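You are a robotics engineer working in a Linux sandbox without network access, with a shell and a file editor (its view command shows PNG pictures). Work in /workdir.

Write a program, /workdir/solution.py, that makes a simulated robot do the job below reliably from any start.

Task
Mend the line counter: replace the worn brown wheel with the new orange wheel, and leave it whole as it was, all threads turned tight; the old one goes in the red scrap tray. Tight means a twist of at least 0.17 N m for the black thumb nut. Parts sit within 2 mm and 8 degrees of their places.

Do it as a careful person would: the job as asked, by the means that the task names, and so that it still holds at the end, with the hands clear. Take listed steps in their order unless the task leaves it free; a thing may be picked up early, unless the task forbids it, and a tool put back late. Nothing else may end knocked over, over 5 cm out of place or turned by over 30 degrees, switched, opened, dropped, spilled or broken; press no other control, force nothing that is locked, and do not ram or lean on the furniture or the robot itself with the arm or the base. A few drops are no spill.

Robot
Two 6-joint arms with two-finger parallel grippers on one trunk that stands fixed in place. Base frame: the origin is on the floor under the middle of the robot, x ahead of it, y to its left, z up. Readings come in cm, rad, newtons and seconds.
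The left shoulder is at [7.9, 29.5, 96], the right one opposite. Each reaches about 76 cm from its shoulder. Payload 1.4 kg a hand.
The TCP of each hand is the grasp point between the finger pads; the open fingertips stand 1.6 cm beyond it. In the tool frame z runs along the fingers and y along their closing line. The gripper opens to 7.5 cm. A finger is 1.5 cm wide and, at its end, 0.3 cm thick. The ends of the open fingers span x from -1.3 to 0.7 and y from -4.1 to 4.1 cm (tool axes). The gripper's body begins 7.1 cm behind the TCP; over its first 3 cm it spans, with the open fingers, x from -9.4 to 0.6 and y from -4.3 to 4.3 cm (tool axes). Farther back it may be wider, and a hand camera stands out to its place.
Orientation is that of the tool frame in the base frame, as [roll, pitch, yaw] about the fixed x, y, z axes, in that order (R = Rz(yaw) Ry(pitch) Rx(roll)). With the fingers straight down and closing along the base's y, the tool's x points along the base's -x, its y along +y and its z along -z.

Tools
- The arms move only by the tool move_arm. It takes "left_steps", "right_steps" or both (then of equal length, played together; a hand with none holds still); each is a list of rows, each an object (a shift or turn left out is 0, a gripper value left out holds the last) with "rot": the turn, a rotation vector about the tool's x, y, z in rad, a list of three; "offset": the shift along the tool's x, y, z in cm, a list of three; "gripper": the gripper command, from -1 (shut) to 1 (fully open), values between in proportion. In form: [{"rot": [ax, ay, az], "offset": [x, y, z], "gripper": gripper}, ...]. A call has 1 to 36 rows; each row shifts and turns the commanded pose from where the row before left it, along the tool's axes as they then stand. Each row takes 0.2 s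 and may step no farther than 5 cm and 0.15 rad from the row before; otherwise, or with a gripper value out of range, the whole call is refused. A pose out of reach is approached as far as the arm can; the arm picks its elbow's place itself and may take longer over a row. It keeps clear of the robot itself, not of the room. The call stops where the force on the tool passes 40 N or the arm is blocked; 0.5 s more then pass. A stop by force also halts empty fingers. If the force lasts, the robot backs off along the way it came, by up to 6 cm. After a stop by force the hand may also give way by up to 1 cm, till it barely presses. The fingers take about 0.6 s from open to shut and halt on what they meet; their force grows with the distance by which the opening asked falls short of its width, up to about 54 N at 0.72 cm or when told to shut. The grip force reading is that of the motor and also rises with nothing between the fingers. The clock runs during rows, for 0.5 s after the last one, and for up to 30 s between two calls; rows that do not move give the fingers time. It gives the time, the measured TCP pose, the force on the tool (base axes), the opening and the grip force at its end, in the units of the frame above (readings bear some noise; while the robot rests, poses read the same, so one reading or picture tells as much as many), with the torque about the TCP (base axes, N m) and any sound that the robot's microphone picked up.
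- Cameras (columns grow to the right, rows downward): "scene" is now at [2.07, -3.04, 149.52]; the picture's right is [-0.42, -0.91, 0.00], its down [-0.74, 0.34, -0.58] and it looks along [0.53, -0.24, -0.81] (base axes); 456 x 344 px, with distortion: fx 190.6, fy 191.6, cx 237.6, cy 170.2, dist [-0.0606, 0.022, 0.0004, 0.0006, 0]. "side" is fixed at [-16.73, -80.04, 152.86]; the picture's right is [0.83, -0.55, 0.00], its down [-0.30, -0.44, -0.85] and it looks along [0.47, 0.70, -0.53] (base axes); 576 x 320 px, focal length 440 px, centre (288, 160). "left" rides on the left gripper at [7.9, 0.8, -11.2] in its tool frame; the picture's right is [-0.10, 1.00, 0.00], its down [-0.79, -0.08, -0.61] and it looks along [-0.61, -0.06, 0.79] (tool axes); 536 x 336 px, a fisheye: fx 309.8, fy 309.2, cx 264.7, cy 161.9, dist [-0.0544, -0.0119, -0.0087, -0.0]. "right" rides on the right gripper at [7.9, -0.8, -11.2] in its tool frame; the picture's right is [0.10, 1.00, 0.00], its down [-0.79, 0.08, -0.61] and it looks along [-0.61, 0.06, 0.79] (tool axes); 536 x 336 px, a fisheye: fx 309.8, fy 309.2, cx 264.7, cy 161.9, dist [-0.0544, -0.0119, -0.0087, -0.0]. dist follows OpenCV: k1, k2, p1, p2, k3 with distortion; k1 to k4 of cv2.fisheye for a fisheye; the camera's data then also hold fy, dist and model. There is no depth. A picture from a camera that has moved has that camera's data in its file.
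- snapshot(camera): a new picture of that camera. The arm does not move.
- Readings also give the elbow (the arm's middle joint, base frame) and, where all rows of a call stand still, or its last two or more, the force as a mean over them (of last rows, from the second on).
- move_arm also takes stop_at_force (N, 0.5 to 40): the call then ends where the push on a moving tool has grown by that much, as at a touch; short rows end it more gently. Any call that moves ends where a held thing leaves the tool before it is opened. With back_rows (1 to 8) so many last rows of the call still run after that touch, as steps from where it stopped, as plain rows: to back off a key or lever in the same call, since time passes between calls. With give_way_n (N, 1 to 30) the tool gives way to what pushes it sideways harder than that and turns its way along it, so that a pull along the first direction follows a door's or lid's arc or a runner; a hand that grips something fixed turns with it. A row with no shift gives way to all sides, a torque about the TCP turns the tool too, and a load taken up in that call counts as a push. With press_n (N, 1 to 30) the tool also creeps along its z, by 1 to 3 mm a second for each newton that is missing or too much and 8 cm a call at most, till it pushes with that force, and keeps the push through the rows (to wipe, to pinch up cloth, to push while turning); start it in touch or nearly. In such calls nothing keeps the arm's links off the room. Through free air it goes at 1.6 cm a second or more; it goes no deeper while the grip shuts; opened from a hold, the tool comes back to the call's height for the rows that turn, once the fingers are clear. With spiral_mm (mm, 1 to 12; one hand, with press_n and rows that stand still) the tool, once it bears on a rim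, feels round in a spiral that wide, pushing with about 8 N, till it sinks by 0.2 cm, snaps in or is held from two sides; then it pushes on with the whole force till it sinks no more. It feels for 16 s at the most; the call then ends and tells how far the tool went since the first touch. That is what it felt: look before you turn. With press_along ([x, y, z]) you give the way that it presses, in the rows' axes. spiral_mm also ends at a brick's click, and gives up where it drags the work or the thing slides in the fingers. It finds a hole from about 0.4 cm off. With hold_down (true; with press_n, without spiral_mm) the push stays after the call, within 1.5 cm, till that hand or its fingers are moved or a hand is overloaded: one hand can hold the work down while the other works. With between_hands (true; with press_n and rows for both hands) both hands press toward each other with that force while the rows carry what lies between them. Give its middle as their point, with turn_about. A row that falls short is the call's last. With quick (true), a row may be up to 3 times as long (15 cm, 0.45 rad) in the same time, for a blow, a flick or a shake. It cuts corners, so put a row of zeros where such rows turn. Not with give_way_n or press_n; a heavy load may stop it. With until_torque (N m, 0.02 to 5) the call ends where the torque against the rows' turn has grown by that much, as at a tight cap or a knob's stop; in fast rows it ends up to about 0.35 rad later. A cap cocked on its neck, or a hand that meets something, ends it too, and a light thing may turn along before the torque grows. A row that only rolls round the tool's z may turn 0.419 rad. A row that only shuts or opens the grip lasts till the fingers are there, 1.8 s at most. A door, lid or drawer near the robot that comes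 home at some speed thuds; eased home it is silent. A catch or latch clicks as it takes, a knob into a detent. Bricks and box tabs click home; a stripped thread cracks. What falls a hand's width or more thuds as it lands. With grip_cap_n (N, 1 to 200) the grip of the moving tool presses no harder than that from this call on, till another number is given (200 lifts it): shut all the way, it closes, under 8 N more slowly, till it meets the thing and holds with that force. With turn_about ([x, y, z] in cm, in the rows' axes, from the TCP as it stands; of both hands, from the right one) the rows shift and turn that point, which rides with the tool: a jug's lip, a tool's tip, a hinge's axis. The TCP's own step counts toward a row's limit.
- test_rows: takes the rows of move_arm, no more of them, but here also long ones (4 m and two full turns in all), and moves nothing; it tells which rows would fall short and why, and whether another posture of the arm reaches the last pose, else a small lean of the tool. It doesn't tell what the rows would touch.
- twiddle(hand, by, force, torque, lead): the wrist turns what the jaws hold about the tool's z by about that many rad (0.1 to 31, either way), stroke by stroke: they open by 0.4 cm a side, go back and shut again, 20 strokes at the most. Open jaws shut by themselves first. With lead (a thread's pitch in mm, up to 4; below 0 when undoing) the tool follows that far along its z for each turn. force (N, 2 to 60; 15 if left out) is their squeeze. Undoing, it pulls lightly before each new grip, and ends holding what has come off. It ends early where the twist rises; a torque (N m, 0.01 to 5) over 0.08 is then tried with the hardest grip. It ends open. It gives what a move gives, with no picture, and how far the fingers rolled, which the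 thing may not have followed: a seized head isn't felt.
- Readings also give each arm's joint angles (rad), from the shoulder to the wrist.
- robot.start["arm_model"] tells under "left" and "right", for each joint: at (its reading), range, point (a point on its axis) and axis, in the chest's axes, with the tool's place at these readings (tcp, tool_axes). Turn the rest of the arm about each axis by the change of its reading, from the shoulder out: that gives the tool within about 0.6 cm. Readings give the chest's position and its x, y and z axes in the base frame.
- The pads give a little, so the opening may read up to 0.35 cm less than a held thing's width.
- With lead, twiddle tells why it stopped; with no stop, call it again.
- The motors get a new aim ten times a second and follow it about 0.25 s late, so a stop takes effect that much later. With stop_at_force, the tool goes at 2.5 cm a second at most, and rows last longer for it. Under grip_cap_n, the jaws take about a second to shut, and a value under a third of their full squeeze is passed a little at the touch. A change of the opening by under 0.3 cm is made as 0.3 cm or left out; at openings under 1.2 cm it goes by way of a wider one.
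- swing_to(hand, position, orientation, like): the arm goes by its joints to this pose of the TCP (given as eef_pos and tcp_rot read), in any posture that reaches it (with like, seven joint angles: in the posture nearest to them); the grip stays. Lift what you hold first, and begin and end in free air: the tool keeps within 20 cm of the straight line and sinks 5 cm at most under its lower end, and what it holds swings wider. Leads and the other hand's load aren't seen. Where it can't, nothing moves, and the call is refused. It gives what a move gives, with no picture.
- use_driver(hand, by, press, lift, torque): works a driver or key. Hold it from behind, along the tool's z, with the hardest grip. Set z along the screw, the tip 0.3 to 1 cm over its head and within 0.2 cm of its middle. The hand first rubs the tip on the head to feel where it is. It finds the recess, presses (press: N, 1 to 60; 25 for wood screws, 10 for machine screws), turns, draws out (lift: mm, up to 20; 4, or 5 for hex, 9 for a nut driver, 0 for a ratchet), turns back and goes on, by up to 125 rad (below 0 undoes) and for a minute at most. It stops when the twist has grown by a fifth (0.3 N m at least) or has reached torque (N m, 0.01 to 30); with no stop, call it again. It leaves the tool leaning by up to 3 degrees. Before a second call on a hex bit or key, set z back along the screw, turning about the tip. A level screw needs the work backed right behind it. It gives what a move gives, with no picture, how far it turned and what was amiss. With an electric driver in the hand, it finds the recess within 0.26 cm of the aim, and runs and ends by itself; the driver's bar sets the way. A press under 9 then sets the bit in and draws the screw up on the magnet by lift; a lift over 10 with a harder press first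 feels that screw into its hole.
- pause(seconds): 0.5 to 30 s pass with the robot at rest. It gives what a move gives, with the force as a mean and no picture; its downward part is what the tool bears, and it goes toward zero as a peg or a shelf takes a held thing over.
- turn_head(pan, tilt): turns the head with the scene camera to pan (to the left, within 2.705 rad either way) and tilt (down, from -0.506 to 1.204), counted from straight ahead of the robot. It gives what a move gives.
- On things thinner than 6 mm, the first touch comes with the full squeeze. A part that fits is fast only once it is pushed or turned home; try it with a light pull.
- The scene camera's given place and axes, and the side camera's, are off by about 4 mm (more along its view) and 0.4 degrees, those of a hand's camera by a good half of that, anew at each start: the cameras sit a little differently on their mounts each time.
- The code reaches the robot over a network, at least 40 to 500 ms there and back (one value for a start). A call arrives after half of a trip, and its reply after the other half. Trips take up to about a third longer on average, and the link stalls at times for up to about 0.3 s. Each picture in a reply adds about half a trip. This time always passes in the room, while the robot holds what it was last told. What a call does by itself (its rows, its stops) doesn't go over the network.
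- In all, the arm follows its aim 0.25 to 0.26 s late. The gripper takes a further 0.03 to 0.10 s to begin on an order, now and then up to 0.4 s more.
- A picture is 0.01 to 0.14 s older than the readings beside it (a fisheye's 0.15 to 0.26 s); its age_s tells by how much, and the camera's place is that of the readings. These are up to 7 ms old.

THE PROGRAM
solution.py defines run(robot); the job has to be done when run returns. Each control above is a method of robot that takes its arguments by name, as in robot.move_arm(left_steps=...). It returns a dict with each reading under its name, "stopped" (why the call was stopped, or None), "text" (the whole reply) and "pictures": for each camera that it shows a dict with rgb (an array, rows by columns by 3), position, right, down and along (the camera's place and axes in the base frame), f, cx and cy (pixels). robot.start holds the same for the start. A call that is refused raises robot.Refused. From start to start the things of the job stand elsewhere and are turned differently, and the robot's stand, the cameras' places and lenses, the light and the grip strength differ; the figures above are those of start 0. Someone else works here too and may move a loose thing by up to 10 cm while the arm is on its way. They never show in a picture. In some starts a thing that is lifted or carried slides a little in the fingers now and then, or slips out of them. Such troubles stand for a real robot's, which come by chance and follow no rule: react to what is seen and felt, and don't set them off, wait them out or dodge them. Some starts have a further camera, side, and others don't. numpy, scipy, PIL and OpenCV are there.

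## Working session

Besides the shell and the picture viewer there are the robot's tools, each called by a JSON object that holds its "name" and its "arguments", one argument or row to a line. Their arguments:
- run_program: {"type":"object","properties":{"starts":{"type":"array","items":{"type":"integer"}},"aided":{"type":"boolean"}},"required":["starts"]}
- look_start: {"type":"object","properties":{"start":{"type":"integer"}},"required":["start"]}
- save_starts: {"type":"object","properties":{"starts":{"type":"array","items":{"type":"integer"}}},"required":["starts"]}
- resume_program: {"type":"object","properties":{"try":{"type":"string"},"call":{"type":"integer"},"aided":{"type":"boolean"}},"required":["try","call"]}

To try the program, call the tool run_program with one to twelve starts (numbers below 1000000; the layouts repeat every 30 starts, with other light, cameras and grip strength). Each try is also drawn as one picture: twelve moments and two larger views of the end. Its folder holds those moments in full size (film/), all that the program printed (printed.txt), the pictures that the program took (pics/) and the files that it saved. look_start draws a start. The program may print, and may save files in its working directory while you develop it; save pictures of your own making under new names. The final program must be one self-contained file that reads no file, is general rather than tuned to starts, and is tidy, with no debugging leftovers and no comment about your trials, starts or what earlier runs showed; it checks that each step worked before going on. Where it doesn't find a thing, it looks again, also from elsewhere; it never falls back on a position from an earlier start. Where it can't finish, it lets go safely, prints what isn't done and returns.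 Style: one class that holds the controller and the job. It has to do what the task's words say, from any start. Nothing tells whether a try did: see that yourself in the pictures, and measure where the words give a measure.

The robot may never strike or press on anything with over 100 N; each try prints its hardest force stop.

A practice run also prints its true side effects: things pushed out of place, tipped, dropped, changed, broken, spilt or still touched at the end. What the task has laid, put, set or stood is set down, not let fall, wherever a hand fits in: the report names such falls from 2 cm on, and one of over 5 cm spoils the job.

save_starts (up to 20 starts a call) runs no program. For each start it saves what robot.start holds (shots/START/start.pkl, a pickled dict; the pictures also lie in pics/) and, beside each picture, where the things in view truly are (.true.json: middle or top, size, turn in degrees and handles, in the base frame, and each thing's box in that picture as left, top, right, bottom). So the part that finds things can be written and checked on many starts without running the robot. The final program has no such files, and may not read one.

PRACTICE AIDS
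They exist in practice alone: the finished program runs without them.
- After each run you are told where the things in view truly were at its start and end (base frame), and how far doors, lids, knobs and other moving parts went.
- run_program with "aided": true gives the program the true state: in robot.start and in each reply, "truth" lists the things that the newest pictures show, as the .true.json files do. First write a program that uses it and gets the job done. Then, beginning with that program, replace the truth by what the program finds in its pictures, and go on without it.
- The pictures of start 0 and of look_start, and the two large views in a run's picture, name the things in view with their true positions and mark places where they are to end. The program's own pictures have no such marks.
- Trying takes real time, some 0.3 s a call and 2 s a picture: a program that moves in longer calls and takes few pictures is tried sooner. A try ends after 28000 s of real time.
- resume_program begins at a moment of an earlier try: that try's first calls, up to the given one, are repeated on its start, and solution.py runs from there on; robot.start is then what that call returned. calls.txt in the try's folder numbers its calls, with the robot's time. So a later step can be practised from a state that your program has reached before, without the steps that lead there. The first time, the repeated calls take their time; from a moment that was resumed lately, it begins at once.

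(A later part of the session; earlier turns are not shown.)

{"name": "run_program", "arguments": {
  "starts": [0,1,5,7,10,13,15,17,20,22,27,28],
  "aided": true
}}

```text
start 0: the program ran to its end; ended at 1406 s after 736 calls; force stops 0; side effects: none; picture: runs/019_start0/film.png
truly, at the start (base frame, cm): new orange wheel middle [40.1, 15.2, 74.8], turned -14.0 degrees; dial bridge middle [51.5, 4.5, 81.0], turned -90.0 degrees; black thumb nut middle [51.5, 10.3, 81.3], turned -90.0 degrees; black thumb nut middle [51.5, -1.3, 81.3], turned -90.0 degrees; worn brown wheel middle [51.5, 4.5, 76.6], turned -90.0 degrees; scrap tray top [46.9, -14.7, 74.4], turned -41.0 degrees; red scrap tray middle [46.9, -14.7, 75.5], turned -41.0 degrees; leaflet middle [72.6, 6.2, 87.3], turned -87.0 degrees
truly, at the end (base frame, cm): new orange wheel middle [51.5, 4.5, 76.6], turned -14.0 degrees; brass counter gear middle [51.5, 4.5, 78.9], turned -91.0 degrees; dial bridge middle [51.5, 4.4, 81.0], turned -90.0 degrees; black thumb nut middle [51.5, 10.3, 81.3], turned -110.0 degrees; black thumb nut middle [51.5, -1.3, 81.3], turned -62.0 degrees; worn brown wheel middle [46.7, -14.9, 75.2], turned -52.0 degrees; scrap tray top [47.0, -14.7, 74.4], turned -41.0 degrees; red scrap tray middle [47.0, -14.7, 75.5], turned -41.0 degrees; leaflet middle [72.6, 6.2, 87.3], turned -87.0 degrees
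[19] Trying again: the fingers missed the left nut.

start 1: the program ran to its end; ended at 1252 s after 566 calls; force stops 0; side effects: none; picture: runs/019_start1/film.png
truly, at the start (base frame, cm): new orange wheel middle [41.1, 19.4, 74.8], turned 95.0 degrees; dial bridge middle [46.5, -0.5, 81.0], turned -90.0 degrees; black thumb nut middle [46.5, 5.3, 81.3], turned -90.0 degrees; black thumb nut middle [46.5, -6.3, 81.3], turned -90.0 degrees; worn brown wheel middle [46.5, -0.5, 76.6], turned -90.0 degrees; scrap tray top [42.2, -18.7, 74.4], turned -18.0 degrees; red scrap tray middle [42.2, -18.7, 75.5], turned -18.0 degrees; leaflet middle [70.3, -5.3, 87.3], turned -91.0 degrees
truly, at the end (base frame, cm): new orange wheel middle [46.5, -0.5, 76.6], turned 96.0 degrees; brass counter gear middle [46.5, -0.5, 78.9], turned -90.0 degrees; dial bridge middle [46.5, -0.5, 81.0], turned -90.0 degrees; black thumb nut middle [46.5, 5.3, 81.3], turned -31.0 degrees; black thumb nut middle [32.3, -25.3, 74.7], turned -124.0 degrees; worn brown wheel middle [41.7, -18.9, 75.2], turned -51.0 degrees; scrap tray top [42.2, -18.7, 74.4], turned -18.0 degrees; red scrap tray middle [42.2, -18.7, 75.5], turned -18.0 degrees; leaflet middle [70.3, -5.3, 87.3], turned -91.0 degrees
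[466] Trying again: the left nut left the fingers.
[483] Trying again: the left nut left the fingers.
[501] Trying again: the left nut left the fingers.
[516] Trying again: the left nut left the fingers.
[533] Trying again: the fingers missed the left nut.
[548] Trying again: the left nut left the fingers.
[566] Trying again: the left nut left the fingers.
ne 1178, in step
    raise RuntimeError(f'the {name} could not be brought to the {goal}')
RuntimeError: the left nut could not be brought to the seat

start 5: the program ran to its end; ended at 1352 s after 759 calls; force stops 0; side effects: none; picture: runs/019_start5/film.png
truly, at the start (base frame, cm): new orange wheel middle [51.4, 5.2, 74.8], turned -15.0 degrees; brass counter gear middle [51.5, -10.5, 78.9], turned -90.0 degrees; dial bridge middle [51.5, -10.5, 81.0], turned -90.0 degrees; black thumb nut middle [51.5, -4.7, 81.3], turned -90.0 degrees; black thumb nut middle [51.5, -16.3, 81.3], turned -90.0 degrees; worn brown wheel middle [51.5, -10.5, 76.6], turned -90.0 degrees; scrap tray top [48.3, -29.0, 74.4], turned -136.0 degrees; red scrap tray middle [48.3, -29.0, 75.5], turned -136.0 degrees
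truly, at the end (base frame, cm): new orange wheel middle [51.5, -10.6, 76.6], turned -14.0 degrees; white spacer middle [51.5, -10.5, 77.9], turned -90.0 degrees; brass counter gear middle [51.5, -10.5, 78.9], turned -90.0 degrees; dial bridge middle [51.5, -10.5, 81.0], turned -90.0 degrees; black thumb nut middle [51.5, -4.7, 81.3], turned -128.0 degrees; black thumb nut middle [51.5, -16.3, 81.3], turned -112.0 degrees; worn brown wheel middle [47.8, -28.9, 75.2], turned -110.0 degrees; scrap tray top [48.3, -29.0, 74.4], turned -136.0 degrees; red scrap tray middle [48.3, -29.0, 75.5], turned -136.0 degrees; leaflet middle [75.8, -14.6, 87.3], turned -86.0 degrees
[134] Trying again: the fingers missed the right nut.
[153] Trying again: the fingers missed the right nut.
[175] Trying again: the fingers missed the right nut.
[592] Trying again: the fingers missed the right nut.
[663] Trying again: the right nut left the fingers.
[686] Trying again: the right nut left the fingers.
[700] Trying again: the fingers missed the right nut.
[715] Trying again: the right nut left the fingers.
[737] Trying again: the right nut left the fingers.
[759] Trying again: the right nut left the fingers.
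e 1178, in step
    raise RuntimeError(f'the {name} could not be brought to the {goal}')
RuntimeError: the right nut could not be brought to the seat

start 7: the program ran to its end; ended at 404 s after 253 calls; force stops 0; side effects: none; picture: runs/019_start7/film.png
truly, at the start (base frame, cm): new orange wheel middle [53.9, 11.6, 74.8], turned -29.0 degrees; dial bridge middle [46.5, -0.5, 81.0], turned -90.0 degrees; black thumb nut middle [46.5, 5.3, 81.3], turned -90.0 degrees; black thumb nut middle [46.5, -6.3, 81.3], turned -90.0 degrees; worn brown wheel middle [46.5, -0.5, 76.6], turned -90.0 degrees; scrap tray top [39.5, -14.1, 74.4], turned -56.0 degrees; red scrap tray middle [39.5, -14.1, 75.5], turned -56.0 degrees; leaflet middle [71.4, -6.6, 87.3], turned -90.0 degrees
truly, at the end (base frame, cm): new orange wheel middle [53.9, 11.6, 74.8], turned -29.0 degrees; white spacer middle [46.5, -0.5, 77.9], turned -90.0 degrees; brass counter gear middle [46.5, -0.5, 78.9], turned -90.0 degrees; dial bridge middle [31.9, 1.5, 75.4], turned -95.0 degrees; black thumb nut middle [44.6, 11.3, 74.7], turned -90.0 degrees; black thumb nut middle [42.3, 16.3, 74.7], turned -38.0 degrees; worn brown wheel middle [46.5, -0.5, 76.6], turned -90.0 degrees; scrap tray top [39.5, -14.1, 74.4], turned -56.0 degrees; red scrap tray middle [39.5, -14.1, 75.5], turned -56.0 degrees; leaflet middle [71.4, -6.6, 87.3], turned -90.0 degrees
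[104] Trying again: the fingers missed the right nut.
[239] Trying again: the bridge left the fingers.
^^^^^^^^^^
  File "solution.py", line 914, in approach
    raise RuntimeError(f'the {name} is out of reach')
RuntimeError: the bridge is out of reach

start 10: the program ran to its end; ended at 1152 s after 634 calls; force stops 0; side effects: none; picture: runs/019_start10/film.png
truly, at the start (base frame, cm): new orange wheel middle [32.0, 9.4, 74.8], turned -103.0 degrees; brass counter gear middle [46.5, 9.5, 78.9], turned -90.0 degrees; dial bridge middle [46.5, 9.5, 81.0], turned -90.0 degrees; black thumb nut middle [46.5, 15.3, 81.3], turned -90.0 degrees; black thumb nut middle [46.5, 3.7, 81.3], turned -90.0 degrees; worn brown wheel middle [46.5, 9.5, 76.6], turned -90.0 degrees; scrap tray top [37.3, -4.2, 74.4], turned -68.0 degrees; red scrap tray middle [37.3, -4.2, 75.5], turned -68.0 degrees; leaflet middle [71.8, 11.3, 87.3], turned -93.0 degrees
truly, at the end (base frame, cm): new orange wheel middle [46.5, 9.5, 76.6], turned -102.0 degrees; brass counter gear middle [46.5, 9.5, 78.9], turned -89.0 degrees; dial bridge middle [46.5, 9.5, 81.0], turned -90.0 degrees; black thumb nut middle [46.5, 15.3, 81.3], turned 35.0 degrees; black thumb nut middle [46.5, 3.7, 81.3], turned 2.0 degrees; worn brown wheel middle [37.6, -4.0, 75.2], turned -87.0 degrees; scrap tray top [37.3, -4.2, 74.4], turned -68.0 degrees; red scrap tray middle [37.3, -4.2, 75.5], turned -68.0 degrees; leaflet middle [71.8, 11.3, 87.3], turned -93.0 degrees; green t-shirt middle [54.9, -48.5, 74.2], its own corners (two of the hem, then the upper outer ends) [[28.9, -66.8, 74.2], [28.9, -30.3, 74.3], [67.6, -21.1, 74.3], [67.6, -76.0, 74.3]], the middle of its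 top edge [77.3, -48.5, 74.2], 100% lying open

start 13: the program ran to its end; ended at 1181 s after 640 calls; force stops 0; side effects: none; picture: runs/019_start13/film.png
truly, at the start (base frame, cm): new orange wheel middle [44.1, 25.3, 74.8], turned -27.0 degrees; brass counter gear middle [51.5, 9.5, 78.9], turned -90.0 degrees; dial bridge middle [51.5, 9.5, 81.0], turned -90.0 degrees; black thumb nut middle [51.5, 15.3, 81.3], turned -90.0 degrees; black thumb nut middle [51.5, 3.7, 81.3], turned -90.0 degrees; worn brown wheel middle [51.5, 9.5, 76.6], turned -90.0 degrees; scrap tray top [47.8, -8.3, 74.4], turned 108.0 degrees; red scrap tray middle [47.8, -8.3, 75.5], turned 108.0 degrees
truly, at the end (base frame, cm): new orange wheel middle [51.5, 9.5, 76.6], turned -28.0 degrees; brass counter gear middle [51.5, 9.5, 78.9], turned -90.0 degrees; dial bridge middle [51.5, 9.5, 81.0], turned -90.0 degrees; black thumb nut middle [51.5, 15.3, 81.3], turned 19.0 degrees; black thumb nut middle [32.9, 19.0, 74.7], turned -38.0 degrees; worn brown wheel middle [47.8, -8.5, 75.2], turned -90.0 degrees; scrap tray top [47.9, -8.6, 74.4], turned 108.0 degrees; leaflet middle [71.5, 3.5, 87.3], turned -87.0 degrees; red scrap tray middle [47.9, -8.6, 75.5], turned 108.0 degrees; green t-shirt middle [59.9, -48.5, 74.2], its own corners (two of the hem, then the upper outer ends) [[33.9, -66.8, 74.2], [33.9, -30.3, 74.3], [72.6, -21.1, 74.3], [72.6, -76.0, 74.3]], the middle of its top edge [82.3, -48.5, 74.2], 100% lying open
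[98] Trying again: the fingers missed the right nut.
[511] Trying again: the fingers missed the left nut.
[532] Trying again: the fingers missed the left nut.
[551] Trying again: the left nut left the fingers.
[574] Trying again: the left nut left the fingers.
[592] Trying again: the left nut left the fingers.
[616] Trying again: the left nut left the fingers.
[640] Trying again: the left nut left the fingers.
ne 1178, in step
    raise RuntimeError(f'the {name} could not be brought to the {goal}')
RuntimeError: the left nut could not be brought to the seat

start 15: the program ran to its end; ended at 1276 s after 625 calls; force stops 0; side effects: none; picture: runs/019_start15/film.png
truly, at the start (base frame, cm): new orange wheel middle [54.5, -1.1, 74.8], turned -47.0 degrees; brass counter gear middle [46.5, -10.5, 78.9], turned -90.0 degrees; dial bridge middle [46.5, -10.5, 81.0], turned -90.0 degrees; black thumb nut middle [46.5, -4.7, 81.3], turned -90.0 degrees; black thumb nut middle [46.5, -16.3, 81.3], turned -90.0 degrees; worn brown wheel middle [46.5, -10.5, 76.6], turned -90.0 degrees; scrap tray top [35.2, -12.9, 74.4], turned 96.0 degrees; red scrap tray middle [35.2, -12.9, 75.5], turned 96.0 degrees; leaflet middle [72.0, -12.7, 87.3], turned -93.0 degrees
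truly, at the end (base frame, cm): new orange wheel middle [46.5, -10.5, 76.6], turned -46.0 degrees; brass counter gear middle [46.5, -10.5, 78.9], turned -90.0 degrees; dial bridge middle [46.5, -10.5, 81.0], turned -90.0 degrees; black thumb nut middle [46.5, -4.7, 81.3], turned -40.0 degrees; black thumb nut middle [46.5, -16.3, 81.3], turned -99.0 degrees; worn brown wheel middle [35.0, -13.4, 75.2], turned -89.0 degrees; scrap tray top [35.3, -12.9, 74.4], turned 96.0 degrees; red scrap tray middle [35.3, -12.9, 75.5], turned 96.0 degrees; leaflet middle [72.0, -12.7, 87.3], turned -93.0 degrees

start 17: the program ran to its end; ended at 1441 s after 696 calls; force stops 0; side effects: none; picture: runs/019_start17/film.png
truly, at the start (base frame, cm): new orange wheel middle [55.2, 3.7, 74.8], turned 106.0 degrees; brass counter gear middle [46.5, -0.5, 78.9], turned -90.0 degrees; dial bridge middle [46.5, -0.5, 81.0], turned -90.0 degrees; black thumb nut middle [46.5, 5.3, 81.3], turned -90.0 degrees; black thumb nut middle [46.5, -6.3, 81.3], turned -90.0 degrees; worn brown wheel middle [46.5, -0.5, 76.6], turned -90.0 degrees; scrap tray top [38.8, -17.1, 74.4], turned -98.0 degrees; red scrap tray middle [38.8, -17.1, 75.5], turned -98.0 degrees
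truly, at the end (base frame, cm): new orange wheel middle [46.5, -0.5, 76.6], turned 126.0 degrees; brass counter gear middle [46.5, -0.5, 78.9], turned -90.0 degrees; dial bridge middle [46.5, -0.6, 81.0], turned -90.0 degrees; black thumb nut middle [46.5, 5.3, 81.3], turned -28.0 degrees; black thumb nut middle [46.5, -6.3, 81.3], turned -46.0 degrees; worn brown wheel middle [38.7, -17.2, 75.2], turned -90.0 degrees; scrap tray top [38.8, -17.1, 74.4], turned -98.0 degrees; red scrap tray middle [38.8, -17.1, 75.5], turned -98.0 degrees; leaflet middle [70.9, -0.2, 87.3], turned -89.0 degrees

start 20: the program ran to its end; ended at 1184 s after 718 calls; force stops 0; side effects: none; picture: runs/019_start20/film.png
truly, at the start (base frame, cm): new orange wheel middle [56.9, 24.7, 74.8], turned 73.0 degrees; dial bridge middle [46.5, 4.5, 81.0], turned -90.0 degrees; black thumb nut middle [46.5, 10.3, 81.3], turned -90.0 degrees; black thumb nut middle [46.5, -1.3, 81.3], turned -90.0 degrees; worn brown wheel middle [46.5, 4.5, 76.6], turned -90.0 degrees; scrap tray top [39.8, -13.4, 74.4], turned 120.0 degrees; red scrap tray middle [39.8, -13.4, 75.5], turned 120.0 degrees
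truly, at the end (base frame, cm): new orange wheel middle [46.5, 4.4, 76.6], turned 78.0 degrees; brass counter gear middle [46.5, 4.5, 78.9], turned -90.0 degrees; dial bridge middle [46.5, 4.5, 81.0], turned -90.0 degrees; black thumb nut middle [46.5, 10.3, 81.3], turned 100.0 degrees; black thumb nut middle [46.5, -1.3, 81.3], turned -93.0 degrees; worn brown wheel middle [40.0, -13.7, 75.2], turned -90.0 degrees; scrap tray top [39.8, -13.4, 74.4], turned 120.0 degrees; red scrap tray middle [39.8, -13.4, 75.5], turned 120.0 degrees; leaflet middle [67.4, -2.5, 87.3], turned -87.0 degrees
[105] Trying again: the fingers missed the right nut.

start 22: the program ran to its end; ended at 348 s after 168 calls; force stops 0; side effects: counter nut0 on the floor; picture: runs/019_start22/film.png
truly, at the start (base frame, cm): new orange wheel middle [55.4, 15.7, 74.8], turned -60.0 degrees; brass counter gear middle [46.5, 4.5, 78.9], turned -90.0 degrees; dial bridge middle [46.5, 4.5, 81.0], turned -90.0 degrees; black thumb nut middle [46.5, 10.3, 81.3], turned -90.0 degrees; black thumb nut middle [46.5, -1.3, 81.3], turned -90.0 degrees; worn brown wheel middle [46.5, 4.5, 76.6], turned -90.0 degrees; scrap tray top [34.0, -10.8, 74.4], turned -81.0 degrees; red scrap tray middle [34.0, -10.8, 75.5], turned -81.0 degrees
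truly, at the end (base frame, cm): new orange wheel middle [55.4, 15.7, 74.8], turned -60.0 degrees; brass counter gear middle [46.5, 4.5, 78.9], turned -90.0 degrees; dial bridge middle [46.5, 4.5, 81.0], turned -90.0 degrees; black thumb nut middle [41.5, 178.9, 1.3], turned 45.0 degrees; black thumb nut middle [46.5, -1.3, 81.3], turned -90.0 degrees; worn brown wheel middle [46.5, 4.5, 76.6], turned -90.0 degrees; scrap tray top [34.0, -10.8, 74.4], turned -81.0 degrees; red scrap tray middle [34.0, -10.8, 75.5], turned -81.0 degrees; leaflet middle [73.4, 4.5, 87.3], turned -90.0 degrees; green t-shirt middle [54.9, -53.5, 74.2], its own corners (two of the hem, then the upper outer ends) [[28.9, -71.7, 74.2], [28.9, -35.3, 74.3], [67.6, -26.0, 74.3], [67.6, -81.0, 74.3]], the middle of its top edge [77.3, -53.5, 74.2], 100% lying open
[80] Trying again: the fingers missed the left nut.
[94] Trying again: the fingers missed the left nut.
[108] Trying again: the fingers missed the left nut.
[122] Trying again: the fingers missed the left nut.
[139] Trying again: the fingers missed the left nut.
[154] Trying again: the fingers missed the left nut.
[168] Trying again: the fingers missed the left nut.
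e 1178, in step
    raise RuntimeError(f'the {name} could not be brought to the {goal}')
RuntimeError: the left nut could not be brought to the table

start 27: the program ran to its end; ended at 1163 s after 672 calls; force stops 0; side effects: none; picture: runs/019_start27/film.png
truly, at the start (base frame, cm): new orange wheel middle [53.5, -18.6, 74.8], turned -151.0 degrees; brass counter gear middle [46.5, -5.5, 78.9], turned -90.0 degrees; dial bridge middle [46.5, -5.5, 81.0], turned -90.0 degrees; black thumb nut middle [46.5, 0.3, 81.3], turned -90.0 degrees; black thumb nut middle [46.5, -11.3, 81.3], turned -90.0 degrees; worn brown wheel middle [46.5, -5.5, 76.6], turned -90.0 degrees; scrap tray top [38.8, -20.1, 74.4], turned -129.0 degrees; red scrap tray middle [38.8, -20.1, 75.5], turned -129.0 degrees
truly, at the end (base frame, cm): new orange wheel middle [46.5, -5.5, 76.6], turned -150.0 degrees; brass counter gear middle [46.5, -5.5, 78.9], turned -80.0 degrees; dial bridge middle [46.5, -5.6, 81.0], turned -90.0 degrees; black thumb nut middle [46.5, 0.3, 81.3], turned 12.0 degrees; black thumb nut middle [46.5, -11.3, 81.3], turned -43.0 degrees; worn brown wheel middle [38.5, -20.1, 75.2], turned -91.0 degrees; scrap tray top [38.8, -20.1, 74.4], turned -129.0 degrees; red scrap tray middle [38.8, -20.1, 75.5], turned -129.0 degrees; leaflet middle [71.8, -3.4, 87.3], turned -92.0 degrees
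[215] Trying again: the gear left the fingers.

start 28: the program ran to its end; ended at 467 s after 254 calls; force stops 0; side effects: none; picture: runs/019_start28/film.png
truly, at the start (base frame, cm): new orange wheel middle [47.6, 5.6, 74.8], turned 44.0 degrees; brass counter gear middle [51.5, -10.5, 78.9], turned -90.0 degrees; dial bridge middle [51.5, -10.5, 81.0], turned -90.0 degrees; black thumb nut middle [51.5, -4.7, 81.3], turned -90.0 degrees; black thumb nut middle [51.5, -16.3, 81.3], turned -90.0 degrees; worn brown wheel middle [51.5, -10.5, 76.6], turned -90.0 degrees; scrap tray top [44.0, -28.7, 74.4], turned -77.0 degrees; red scrap tray middle [44.0, -28.7, 75.5], turned -77.0 degrees; leaflet middle [74.1, -13.5, 87.3], turned -91.0 degrees
truly, at the end (base frame, cm): new orange wheel middle [47.6, 5.6, 74.8], turned 44.0 degrees; dial bridge middle [51.4, -10.5, 81.0], turned -90.0 degrees; black thumb nut middle [34.2, -5.3, 74.7], turned -162.0 degrees; black thumb nut middle [51.5, -16.3, 81.6], turned 95.0 degrees; worn brown wheel middle [51.5, -10.5, 76.6], turned -90.0 degrees; scrap tray top [44.0, -28.7, 74.4], turned -77.0 degrees; red scrap tray middle [44.0, -28.7, 75.5], turned -77.0 degrees; leaflet middle [74.1, -13.5, 87.3], turned -91.0 degrees
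[134] Trying again: the fingers missed the right nut.
[153] Trying again: the fingers missed the right nut.
[172] Trying again: the fingers missed the right nut.
[192] Trying again: the fingers missed the right nut.
[213] Trying again: the fingers missed the right nut.
[235] Trying again: the fingers missed the right nut.
[254] Trying again: the fingers missed the right nut.
 1178, in step
    raise RuntimeError(f'the {name} could not be brought to the {goal}')
RuntimeError: the right nut could not be brought to the table
```

```bash
cd /workdir && wc -l dev/*.py && cat dev/build.sh
```

```text
    36 dev/base0.py
     2 dev/base1.py
    44 dev/bundle.py
    20 dev/cam.py
   127 dev/ex.py
    52 dev/fing.py
    97 dev/harness.py
   820 dev/job.py
    35 dev/kin.py
   372 dev/lib.py
    54 dev/model.py
    14 dev/sheet.py
     8 dev/show.py
   201 dev/vis.py
  1882 total
#!/bin/bash
# build.sh final | dev | resume RUN CALL [EXP.py]
cd /workdir
cat dev/lib.py dev/job.py > solution.py
[ "$1" = final ] && exit
cat dev/harness.py >> solution.py
if [ "$1" = resume ]; then
python3 -c "
import pickle,base64
print('BLOB =',repr(base64.b64encode(pickle.load(open('runs/$2/log.pkl','rb'))[2][$3]).decode()))" >> solution.py
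[ -n "$4" ] && cat $4 >> solution.py
fi
python3 -c "import ast;ast.parse(open('solution.py').read())"
```

```bash
cd /workdir && cat dev/lib.py
```

```text
"""Replaces the worn wheel of a line counter.

The head camera maps the table. The hand cameras then fit a model of the counter and its parts to
the edges in their pictures, which tells where the hands truly are and how a part sits in the fingers.

Lengths are in cm and angles in rad. Poses are 4 x 4 matrices and, unless they are called "read",
lie in the counter's frame: origin on the table under the axle, x away from the robot, y along the bridge.
"""
from contextlib import suppress
from functools import lru_cache
from itertools import product, takewhile
from types import SimpleNamespace

import cv2
import numpy as np
from numpy.linalg import inv, norm
from scipy.spatial import ConvexHull
from scipy.spatial.transform import Rotation


# ---------------------------------------------------------------- poses and kinematics

def frame(shift=(0, 0, 0), turn=(0, 0, 0)):
    """A pose from a position and a rotation vector or matrix."""
    pose = np.eye(4)
    pose[:3, :3] = turn if np.ndim(turn) == 2 else cv2.Rodrigues(np.array(turn, float))[0]
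    pose[:3, 3] = shift
    return pose


def level(point, yaw=0.0):
    return frame(point, (0, 0, yaw))


def apply(pose, points):
    return np.asarray(points, float) @ pose[:3, :3].T + pose[:3, 3]


def turn_of(pose):
    return cv2.Rodrigues(np.ascontiguousarray(pose[:3, :3]))[0][:, 0]


def twist_of(pose):
    return np.r_[pose[:3, 3], turn_of(pose)]


def yaw_of(pose):
    """Heading of a part or of the hand, told by its y axis."""
    return np.arctan2(-pose[0, 1], pose[1, 1])


def wrap(angle):
    return (angle + np.pi) % (2 * np.pi) - np.pi


def line(start, end, step, turn_step):
    """Evenly spaced poses after start, up to and including end. The heading never goes round the back."""
    shift, swing = end[:3, 3] - start[:3, 3], np.array([0, 0, yaw_of(end) - yaw_of(start)])
    turn = turn_of(inv(frame(turn=swing) @ start) @ end)
    count = max(1, int(np.ceil(max(norm(shift) / step, (norm(swing) + norm(turn)) / turn_step))))
    return [frame(start[:3, 3] + shift * part, (frame(turn=swing * part) @ start @ frame(turn=turn * part))[:3, :3])
            for part in np.arange(1, count + 1) / count]


def forward(arm, joints):
    """The read pose of the tool, and the twist about the base's origin that each joint gives it."""
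    pose, points, axes = np.eye(4), [], []
    for point, axis, angle in zip(arm.points, arm.axes, joints - arm.home):
        points.append(apply(pose, point))
        axes.append(pose[:3, :3] @ axis)
        link = frame(turn=axis * angle)
        link[:3, 3] = point - link[:3, :3] @ point
        pose = pose @ link
    return pose @ arm.home_pose, np.c_[np.cross(points, axes), axes].T


def solve(arm, pose, joints):
    """Joint angles for a read pose, and their least distance from a limit (negative if out of reach)."""
    scale = np.array([1, 1, 1, 20, 20, 20])
    for _ in range(25):
        reached, twists = forward(arm, joints)
        miss = np.r_[pose[:3, 3] - reached[:3, 3], turn_of(pose @ inv(reached))] * scale
        if norm(miss) < 0.002:
            return joints, min((joints - arm.limits[0]).min(), (arm.limits[1] - joints).min())
        slope = about(reached[:3, 3]) @ twists * scale[:, None]
        step = np.linalg.solve(slope.T @ slope + 0.5 * np.eye(6), slope.T @ miss)
        joints = np.clip(joints + step / max(1, np.abs(step).max() / 0.4), *arm.limits)
    return joints, -1.0


def about(point):
    """Turns a twist about the origin into the same motion told at this point."""
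    matrix = np.eye(6)
    matrix[:3, 3:] = np.cross(point, np.eye(3))
    return matrix


# ---------------------------------------------------------------- what things look like

# Tones (see tone) relative to that of the table's wood.
PALETTE = {'wood': (0, 0, 0), 'green': (-0.18, -1.27, -0.34), 'black': (-1.15, -0.6, -0.52),
           'white': (0.4, -0.52, -0.46), 'brown': (-0.65, 0.1, -0.08), 'brass': (-0.35, 0.45, 0.95),
           'orange': (0, 0.95, 0.4), 'red': (-0.6, 2.4, -0.3), 'cloth': (0, -1.3, 0.7),
           'steel': (-0.2, -0.7, -0.42), 'bright': (0.2, -0.56, -0.49), 'finger': (-1.06, -0.46, -0.41)}
COLOURS, TONES = list(PALETTE), np.array(list(PALETTE.values()))
WOOD_TONE = np.array([4.8, 0.5, 0.47])
PLATE_TOP, TRAY_FLOOR = 1.2, 0.4
CAMERA = [(x, y, z) for x, z in ((9.9, -9.7), (6.0, -12.6), (8.0, -15.2), (11.9, -12.3)) for y in (-3.2, 3.2)]


def solid(colour, corners, fitted=True):
    """A convex body. One that is not fitted only hides what lies behind it."""
    hull = ConvexHull(corners)
    planes = hull.equations
    face, corner = np.nonzero(hull.neighbors > np.arange(len(planes))[:, None])
    faces = planes[np.c_[face, hull.neighbors[face, corner]]]
    edges = hull.points[np.c_[hull.simplices[face, (corner + 1) % 3], hull.simplices[face, (corner + 2) % 3]]]
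    sharp = (faces[:, 0, :3] * faces[:, 1, :3]).sum(1) < 1 - 1e-8
    middle = hull.points.mean(0)
    return SimpleNamespace(colour=COLOURS.index(colour), fitted=fitted, edges=edges[sharp], faces=faces[sharp],
                           planes=np.unique(planes.round(7), axis=0), middle=middle,
                           radius=norm(hull.points - middle, axis=1).max())


def rod(colour, at, radius, low, high, bevel=0.0, half=(0, 0), fitted=True):
    """An upright cylinder; with half, a block whose corners are rounded with that radius."""
    count = 32 if radius > 0.75 else 16
    angles = (np.arange(count) + 0.5) * 2 * np.pi / count
    ring = np.c_[np.cos(angles), np.sin(angles)]
    rings = [(radius, low), (radius, high - bevel), (radius - bevel, high)]
    corners = [np.c_[np.sign(ring) * half + ring * r * (1 + 3.3 / count ** 2), np.full(count, z)] for r, z in rings]
    return solid(colour, np.vstack(corners) + at, fitted)


def stand():
    """The fixed part of the counter: plate, roller, axle, screws and posts."""
    origin = np.zeros(3)
    solids = [rod('green', (0.75, 0, 0), 0.02, 0, 1.2, half=(4.8, 7.46)), rod('white', (3.67, 0, 0), 0.8, 1.85, 3.32),
              rod('steel', origin, 0.8, 1.2, 1.72, fitted=False), rod('bright', origin, 0.8, 1.72, 1.75),
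              rod('steel', origin, 0.4, 1.2, 6.08, fitted=False), rod('bright', origin, 0.4, 6.08, 6.18, 0.09)]
    solids += [rod('bright', (x, y, 0), 0.28, 1.2, 1.5, 0.05) for x, y in product((-3.17, 4.67), (-6.5, 6.5))]
    for at in (0, -5.8, 0), (0, 5.8, 0):
        solids += [rod('steel', at, 0.7, 1.2, 5.54, fitted=False), rod('bright', at, 0.7, 5.54, 5.56),
                   rod('bright', at, 0.26, 5.6, 7.52, 0.08)]
    return solids


def shape(name, at=(0, 0, 0)):
    """The solids of a loose thing that has the middle of its underside at this point."""
    if 'nut' in name:
        return [rod('black', at, 1.25, 0.42, 1.4, 0.05), rod('black', at, 0.7, 0, 0.42, fitted=False)]
    if 'wheel' in name:
        return [rod(PARTS[name].colour, at, 2.575, 0, 1.6, 0.07), rod('bright', at, 1.785, 1.59, 1.61)]
    if name == 'bridge':
        return [rod('green', at, 0.82, 0, 1, half=(0.68, 6.18)), rod('black', at, 0.15, 1, 2.8, 0.1, (1.23, 1.82)),
                rod('white', np.add(at, (0.285, 0, 0)), 0.01, 2.8, 2.81, half=(0.56, 1.52))]
    if name == 'tray':
        walls = [((0, side * 4.85, 0), (5.5, 0)) for side in (-1, 1)] + [((side * 5.85, 0, 0), (0, 4.5)) for side in (-1, 1)]
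        return [rod('red', np.add(at, middle), 0.15, 0, 3, half=half) for middle, half in walls] + [
            rod('red', at, 0.3, 0, TRAY_FLOOR, half=(5.5, 4.5))]
    return [rod(PARTS[name].colour, at, PARTS[name].radius, 0, 1)]


def fingers(gap):
    """The fingers and the gripper's body, in the tool frame."""
    sections = [(1.69, 0.56, -0.66, 0.3, 0.01), (-0.91, 0.6, -2.83, 0.69, 0.07), (-3.91, 0.95, -4.65, 1.52, 0.07),
                (-7.1, 1.2, -6.5, 2.9, 0.07)]
    solids = [solid('finger', list(product((-9.4, 1), (-4.3, 4.3), (-6.6, -13))), False)]
    for side, index in product((-1, 1), range(3)):
        corners = [(x, side * (gap / 2 + y), z) for z, front, back, thick, inset in sections[index:index + 2]
                   for x, y in ((front, inset), (front, thick), (back, inset), (back, 0.3))]
        solids.append(solid('finger', corners, index < 2))
    return solids


@lru_cache(None)
def hand(gap):
    """The fingers, the gripper's body and the camera on its bracket, in the tool frame."""
    bracket = [(x, y, z) for x, z in ((0.6, -11), (0.6, -16), (8.0, -15.2), (6.0, -12.6)) for y in (-2, 2)]
    return fingers(gap) + [solid('finger', CAMERA, False), solid('finger', bracket, False)]


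def edge_points(solids):
    """Points all along the edges of these solids."""
    edges = np.vstack([s.edges for s in solids])
    points = edges[:, :1] + (edges[:, 1:] - edges[:, :1]) * np.linspace(0, 1, 20)[:, None]
    return np.unique((points.reshape(-1, 3) / 0.2).round(), axis=0) * 0.2


def part(colour, radius, height, hold=0.0, seat=(0, 0, 0), pin=6.2):
    """hold: height of the fingertips over its underside; pin: height of the top of its axle or stud."""
    return SimpleNamespace(colour=colour, radius=radius, height=height, hold=hold, seat=np.array(seat, float), pin=pin)


PARTS = {'left nut': part('black', 1.26, 1.4, 0.55, (0, 5.8, 6.6), 7.5),
         'right nut': part('black', 1.26, 1.4, 0.55, (0, -5.8, 6.6), 7.5),
         'bridge': part('green', 2.0, 2.8, 1.4, (0, 0, 5.6), 7.5),
         'gear': part('brass', 1.47, 1.0, 0.33, (0, 0, 4.4)),
         'spacer': part('white', 0.86, 1.0, 0.3, (0, 0, 3.4)),
         'old wheel': part('brown', 2.6, 1.6, 0.45, (0, 0, 1.8)),
         'new wheel': part('orange', 2.6, 1.6, 0.45, (0, 0, 1.8)),
         'tray': part('red', 6.0, 3.0)}


# ---------------------------------------------------------------- fitting solids to a picture

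def tone(rgb):
    """Log brightness and two log colour ratios: light and colour cast only add to these."""
    log = np.log(rgb + 10)
    return np.stack([log.mean(-1), 3 * (log[..., 0] - log[..., 1]), 1.5 * (log[..., 1] - log[..., 2])], -1)


def project(pic, points):
    """Pixels of points given in the camera's frame."""
    k = pic.dist
    off = np.hypot(points[..., 0], points[..., 1]) + 1e-9
    if pic.model == 'fisheye':
        t = np.arctan2(off, points[..., 2])
        t = t * (1 + k[0] * t ** 2 + k[1] * t ** 4 + k[2] * t ** 6 + k[3] * t ** 8)
    else:
        t = off / np.maximum(points[..., 2], 1e-3)
        t = t * (1 + k[0] * t ** 2 + k[1] * t ** 4 + k[4] * t ** 6)
    return points[..., :2] * (t / off)[..., None] * (pic.f, pic.fy) + (pic.cx, pic.cy)


def rays(pic, pixels):
    """Unit directions of a hand camera's pixels."""
    k = pic.dist
    flat = (pixels - (pic.cx, pic.cy)) / (pic.f, pic.fy)
    off = t = norm(flat, axis=-1) + 1e-9
    for _ in range(6):
        t = np.minimum(off / (1 + k[0] * t ** 2 + k[1] * t ** 4 + k[2] * t ** 6 + k[3] * t ** 8), 1.3)
    return np.concatenate([flat * (np.sin(t) / off)[..., None], np.cos(t)[..., None]], -1)


def in_view(pic, points, pixels):
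    height, width = pic.rgb.shape[:2]
    inside = ((pixels > 3) & (pixels < (width - 4, height - 4))).all(-1)
    return inside & (points[..., 2] > 0.5 * norm(points, axis=-1))


def sample(image, pixels):
    pixels = pixels.astype(np.float32)
    return cv2.remap(image, pixels[..., 0], pixels[..., 1], cv2.INTER_LINEAR, borderMode=cv2.BORDER_REPLICATE)


def cast(scene, directions):
    """Depth and index (-1 for none) of the first of the (solid, pose in the camera's frame) that each ray hits."""
    depth, which = np.full(len(directions), np.inf), np.full(len(directions), -1)
    for index, (body, pose) in enumerate(scene):
        middle = apply(pose, body.middle)
        near = np.nonzero(middle @ middle - (directions @ middle) ** 2 < body.radius ** 2)[0]
        normals = body.planes[:, :3] @ pose[:3, :3].T
        along = directions[near] @ normals.T
        reach = (normals @ pose[:3, 3] - body.planes[:, 3]) / np.where(np.abs(along) < 1e-9, 1e-9, along)
        enter = np.where(along < 0, reach, -np.inf).max(1)
        hit = (enter > 0) & (enter < np.where(along >= 0, reach, np.inf).min(1)) & (enter < depth[near])
        depth[near[hit]], which[near[hit]] = enter[hit], index
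    return depth, which


def outline(pic, solids, pose, others, step=2.5):
    """The points of the solids' silhouettes that ought to show, with the step in tone across each."""
    eye, marks = inv(pose)[:, 3], []
    for index, body in enumerate(solids):
        facing = body.faces @ eye > 0
        edges = body.edges[facing[:, 0] != facing[:, 1]]
        if not body.fitted or not len(edges):
            continue
        ends = project(pic, apply(pose, edges))
        length = norm(ends[:, 1] - ends[:, 0], axis=1) + 1e-9
        total = np.cumsum(length)
        at = np.arange(step / 2, total[-1], step)
        edge = np.searchsorted(total, at)
        along = edges[edge, 0] - edges[edge, 1]
        points = edges[edge, 1] + along * ((total[edge] - at) / length[edge])[:, None]
        marks.append(np.c_[points, along / norm(along, axis=1)[:, None], body.middle - points, np.full(len(at), index)])
    marks = np.vstack(marks)
    points, owner = marks[:, :3], marks[:, 9]
    seen = apply(pose, points)
    pixels = project(pic, seen)
    tangent, inward = (project(pic, apply(pose, points + 0.01 * marks[:, k:k + 3])) - pixels for k in (3, 6))
    normals = tangent[:, ::-1] * (1, -1) / (norm(tangent, axis=1)[:, None] + 1e-12)
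    normals *= -np.sign((inward * normals).sum(1))[:, None]
    scene = [(body, pose) for body in solids] + others
    across = np.array([-1.5, -0.4, 0.4, 1.5, -4.5, 4.5])[:, None, None]
    depth, which = (a.reshape(6, -1) for a in cast(scene, rays(pic, pixels + across * normals).reshape(-1, 3)))
    colour = np.array([body.colour for body, _ in scene] + [0])[which]
    finger = colour == COLOURS.index('finger')
    keep = (in_view(pic, seen, pixels) & (which[1] == owner) & (depth[2] > norm(seen, axis=1) - 0.3)
            & (colour[0] == colour[1]) & (colour[1] != colour[2]) & (colour[2] == colour[3])
            & (finger[1] | ~finger.any(0)))
    return SimpleNamespace(points=points[keep], pixels=pixels[keep], normals=normals[keep], share=keep.mean(),
                           steps=(TONES[colour[2]] - TONES[colour[1]])[keep])


def likeness(change, steps):
    """How much of the expected step in tone a change holds."""
    size = norm(steps, axis=-1)
    along = (change * steps).sum(-1) / size
    return np.maximum(along - 0.5 * np.sqrt(np.maximum((change ** 2).sum(-1) - along ** 2, 0)), 0) / size


def match(pic, edge, reach):
    """For each outline point: how far out along its normal the picture's edge lies, and how clear that is."""
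    def profile(image, offsets):
        return sample(image, edge.pixels[:, None] + offsets[..., None] * edge.normals[:, None])

    offsets = np.arange(-reach - 1.5, reach + 1.51, 0.5)
    tones, offsets = profile(pic.tone, offsets), offsets[3:-3]
    score = likeness(tones[:, 6:] - tones[:, :-6], edge.steps[:, None])
    rows = np.arange(len(score))
    best = (np.sqrt(score) * np.exp(-0.5 * (offsets / reach) ** 2)).argmax(1)
    for way in (1, -1) * 4:
        beside = np.clip(best + way, 0, len(offsets) - 1)
        best = np.where(score[rows, beside] > score[rows, best], beside, best)
    found, window = offsets[best], np.arange(-2, 2.01, 0.5)
    for _ in range(2):
        rgb = profile(pic.soft, found[:, None] + window)
        jump, shade = rgb[:, -1] - rgb[:, 0], rgb.mean(1) / norm(rgb.mean(1), axis=1, keepdims=True).clip(1)
        contrast = jump - 0.8 * shade * (jump * shade).sum(1, keepdims=True)
        slope = np.maximum(np.diff((rgb * contrast[:, None]).sum(2), axis=1), 0) ** 2 + 1e-9
        found = found + slope @ (window[1:] - 0.25) / slope.sum(1)
    score = score[rows, best]
    return found, np.clip(score / 0.35, 0, 1) * (score > 0.12)


def search(pic, solids, pose, others, reach, rolls=(0,), scales=(1,)):
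    """Slides, rolls and scales the outline over the picture to where it matches best."""
    edge = outline(pic, solids, pose, others, step=4)
    if len(edge.points) < 6:
        return pose
    pitch = 2 if reach <= 24 else 3
    tones = cv2.GaussianBlur(pic.tone, (0, 0), pitch / 2)
    shifts = np.array(list(product(np.arange(-reach, reach + 0.1, pitch), repeat=2)))
    middle = apply(pose, edge.points.mean(0))
    view, across, options = middle / norm(middle), pitch * edge.normals[:, None], []
    for roll, scale in product(rolls, scales):
        tried = frame(middle * (scale - 1), view * roll) @ pose
        pixels = project(pic, apply(tried, edge.points))[:, None] + shifts
        score = likeness(sample(tones, pixels + across) - sample(tones, pixels - across), edge.steps[:, None])
        score = np.minimum(score, 0.5).sum(0) * (1 - 0.15 * (shifts ** 2).sum(1) / reach ** 2)
        swing = np.cross(view, rays(pic, project(pic, middle) + shifts[score.argmax()]))
        options.append((score.max(), frame(turn=swing) @ tried))
    return max(options, key=lambda option: option[0])[1]


def fit(pic, solids, pose, others, prior, spread):
    """Refines a pose in the camera's frame; spread is the prior's doubt in each shift and turn of the body.

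    Gives the pose, the share of the visible outline that matches (good), the share that is visible,
    the number of matched points and the information matrix of the match."""
    stiffness = np.diag(1 / np.square(spread))
    for reach in 6, 4, 3, 2.5:
        edge = outline(pic, solids, pose, others)
        if len(edge.points) < 8:
            return SimpleNamespace(pose=prior, good=0.0, share=0.0, count=0, information=np.zeros((6, 6)))
        found, clear = match(pic, edge, reach)
        goal = edge.pixels + found[:, None] * edge.normals
        for cut in reach * np.array([1.5, 1, 0.7, 0.7]):
            seen = apply(pose, edge.points)
            pixels = project(pic, seen)
            miss = ((goal - pixels) * edge.normals).sum(1)
            slope = np.stack([((project(pic, seen + 0.01 * axis) - pixels) * edge.normals).sum(1) / 0.01
                              for axis in pose[:3, :3].T], 1)
            slope = np.c_[slope, np.cross(edge.points, slope)]
            weight = clear * np.maximum(1 - (miss / cut) ** 2, 0) ** 2
            information = slope.T @ (slope * weight[:, None])
            pull = slope.T @ (weight * miss) - stiffness @ twist_of(inv(prior) @ pose)
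            pose = pose @ frame(*np.split(np.linalg.solve(information + stiffness, pull), 2))
    matched = (clear > 0) & (np.abs(miss) < 1.3)
    return SimpleNamespace(pose=pose, good=matched.mean(), share=edge.share, count=matched.sum(), information=information)
```

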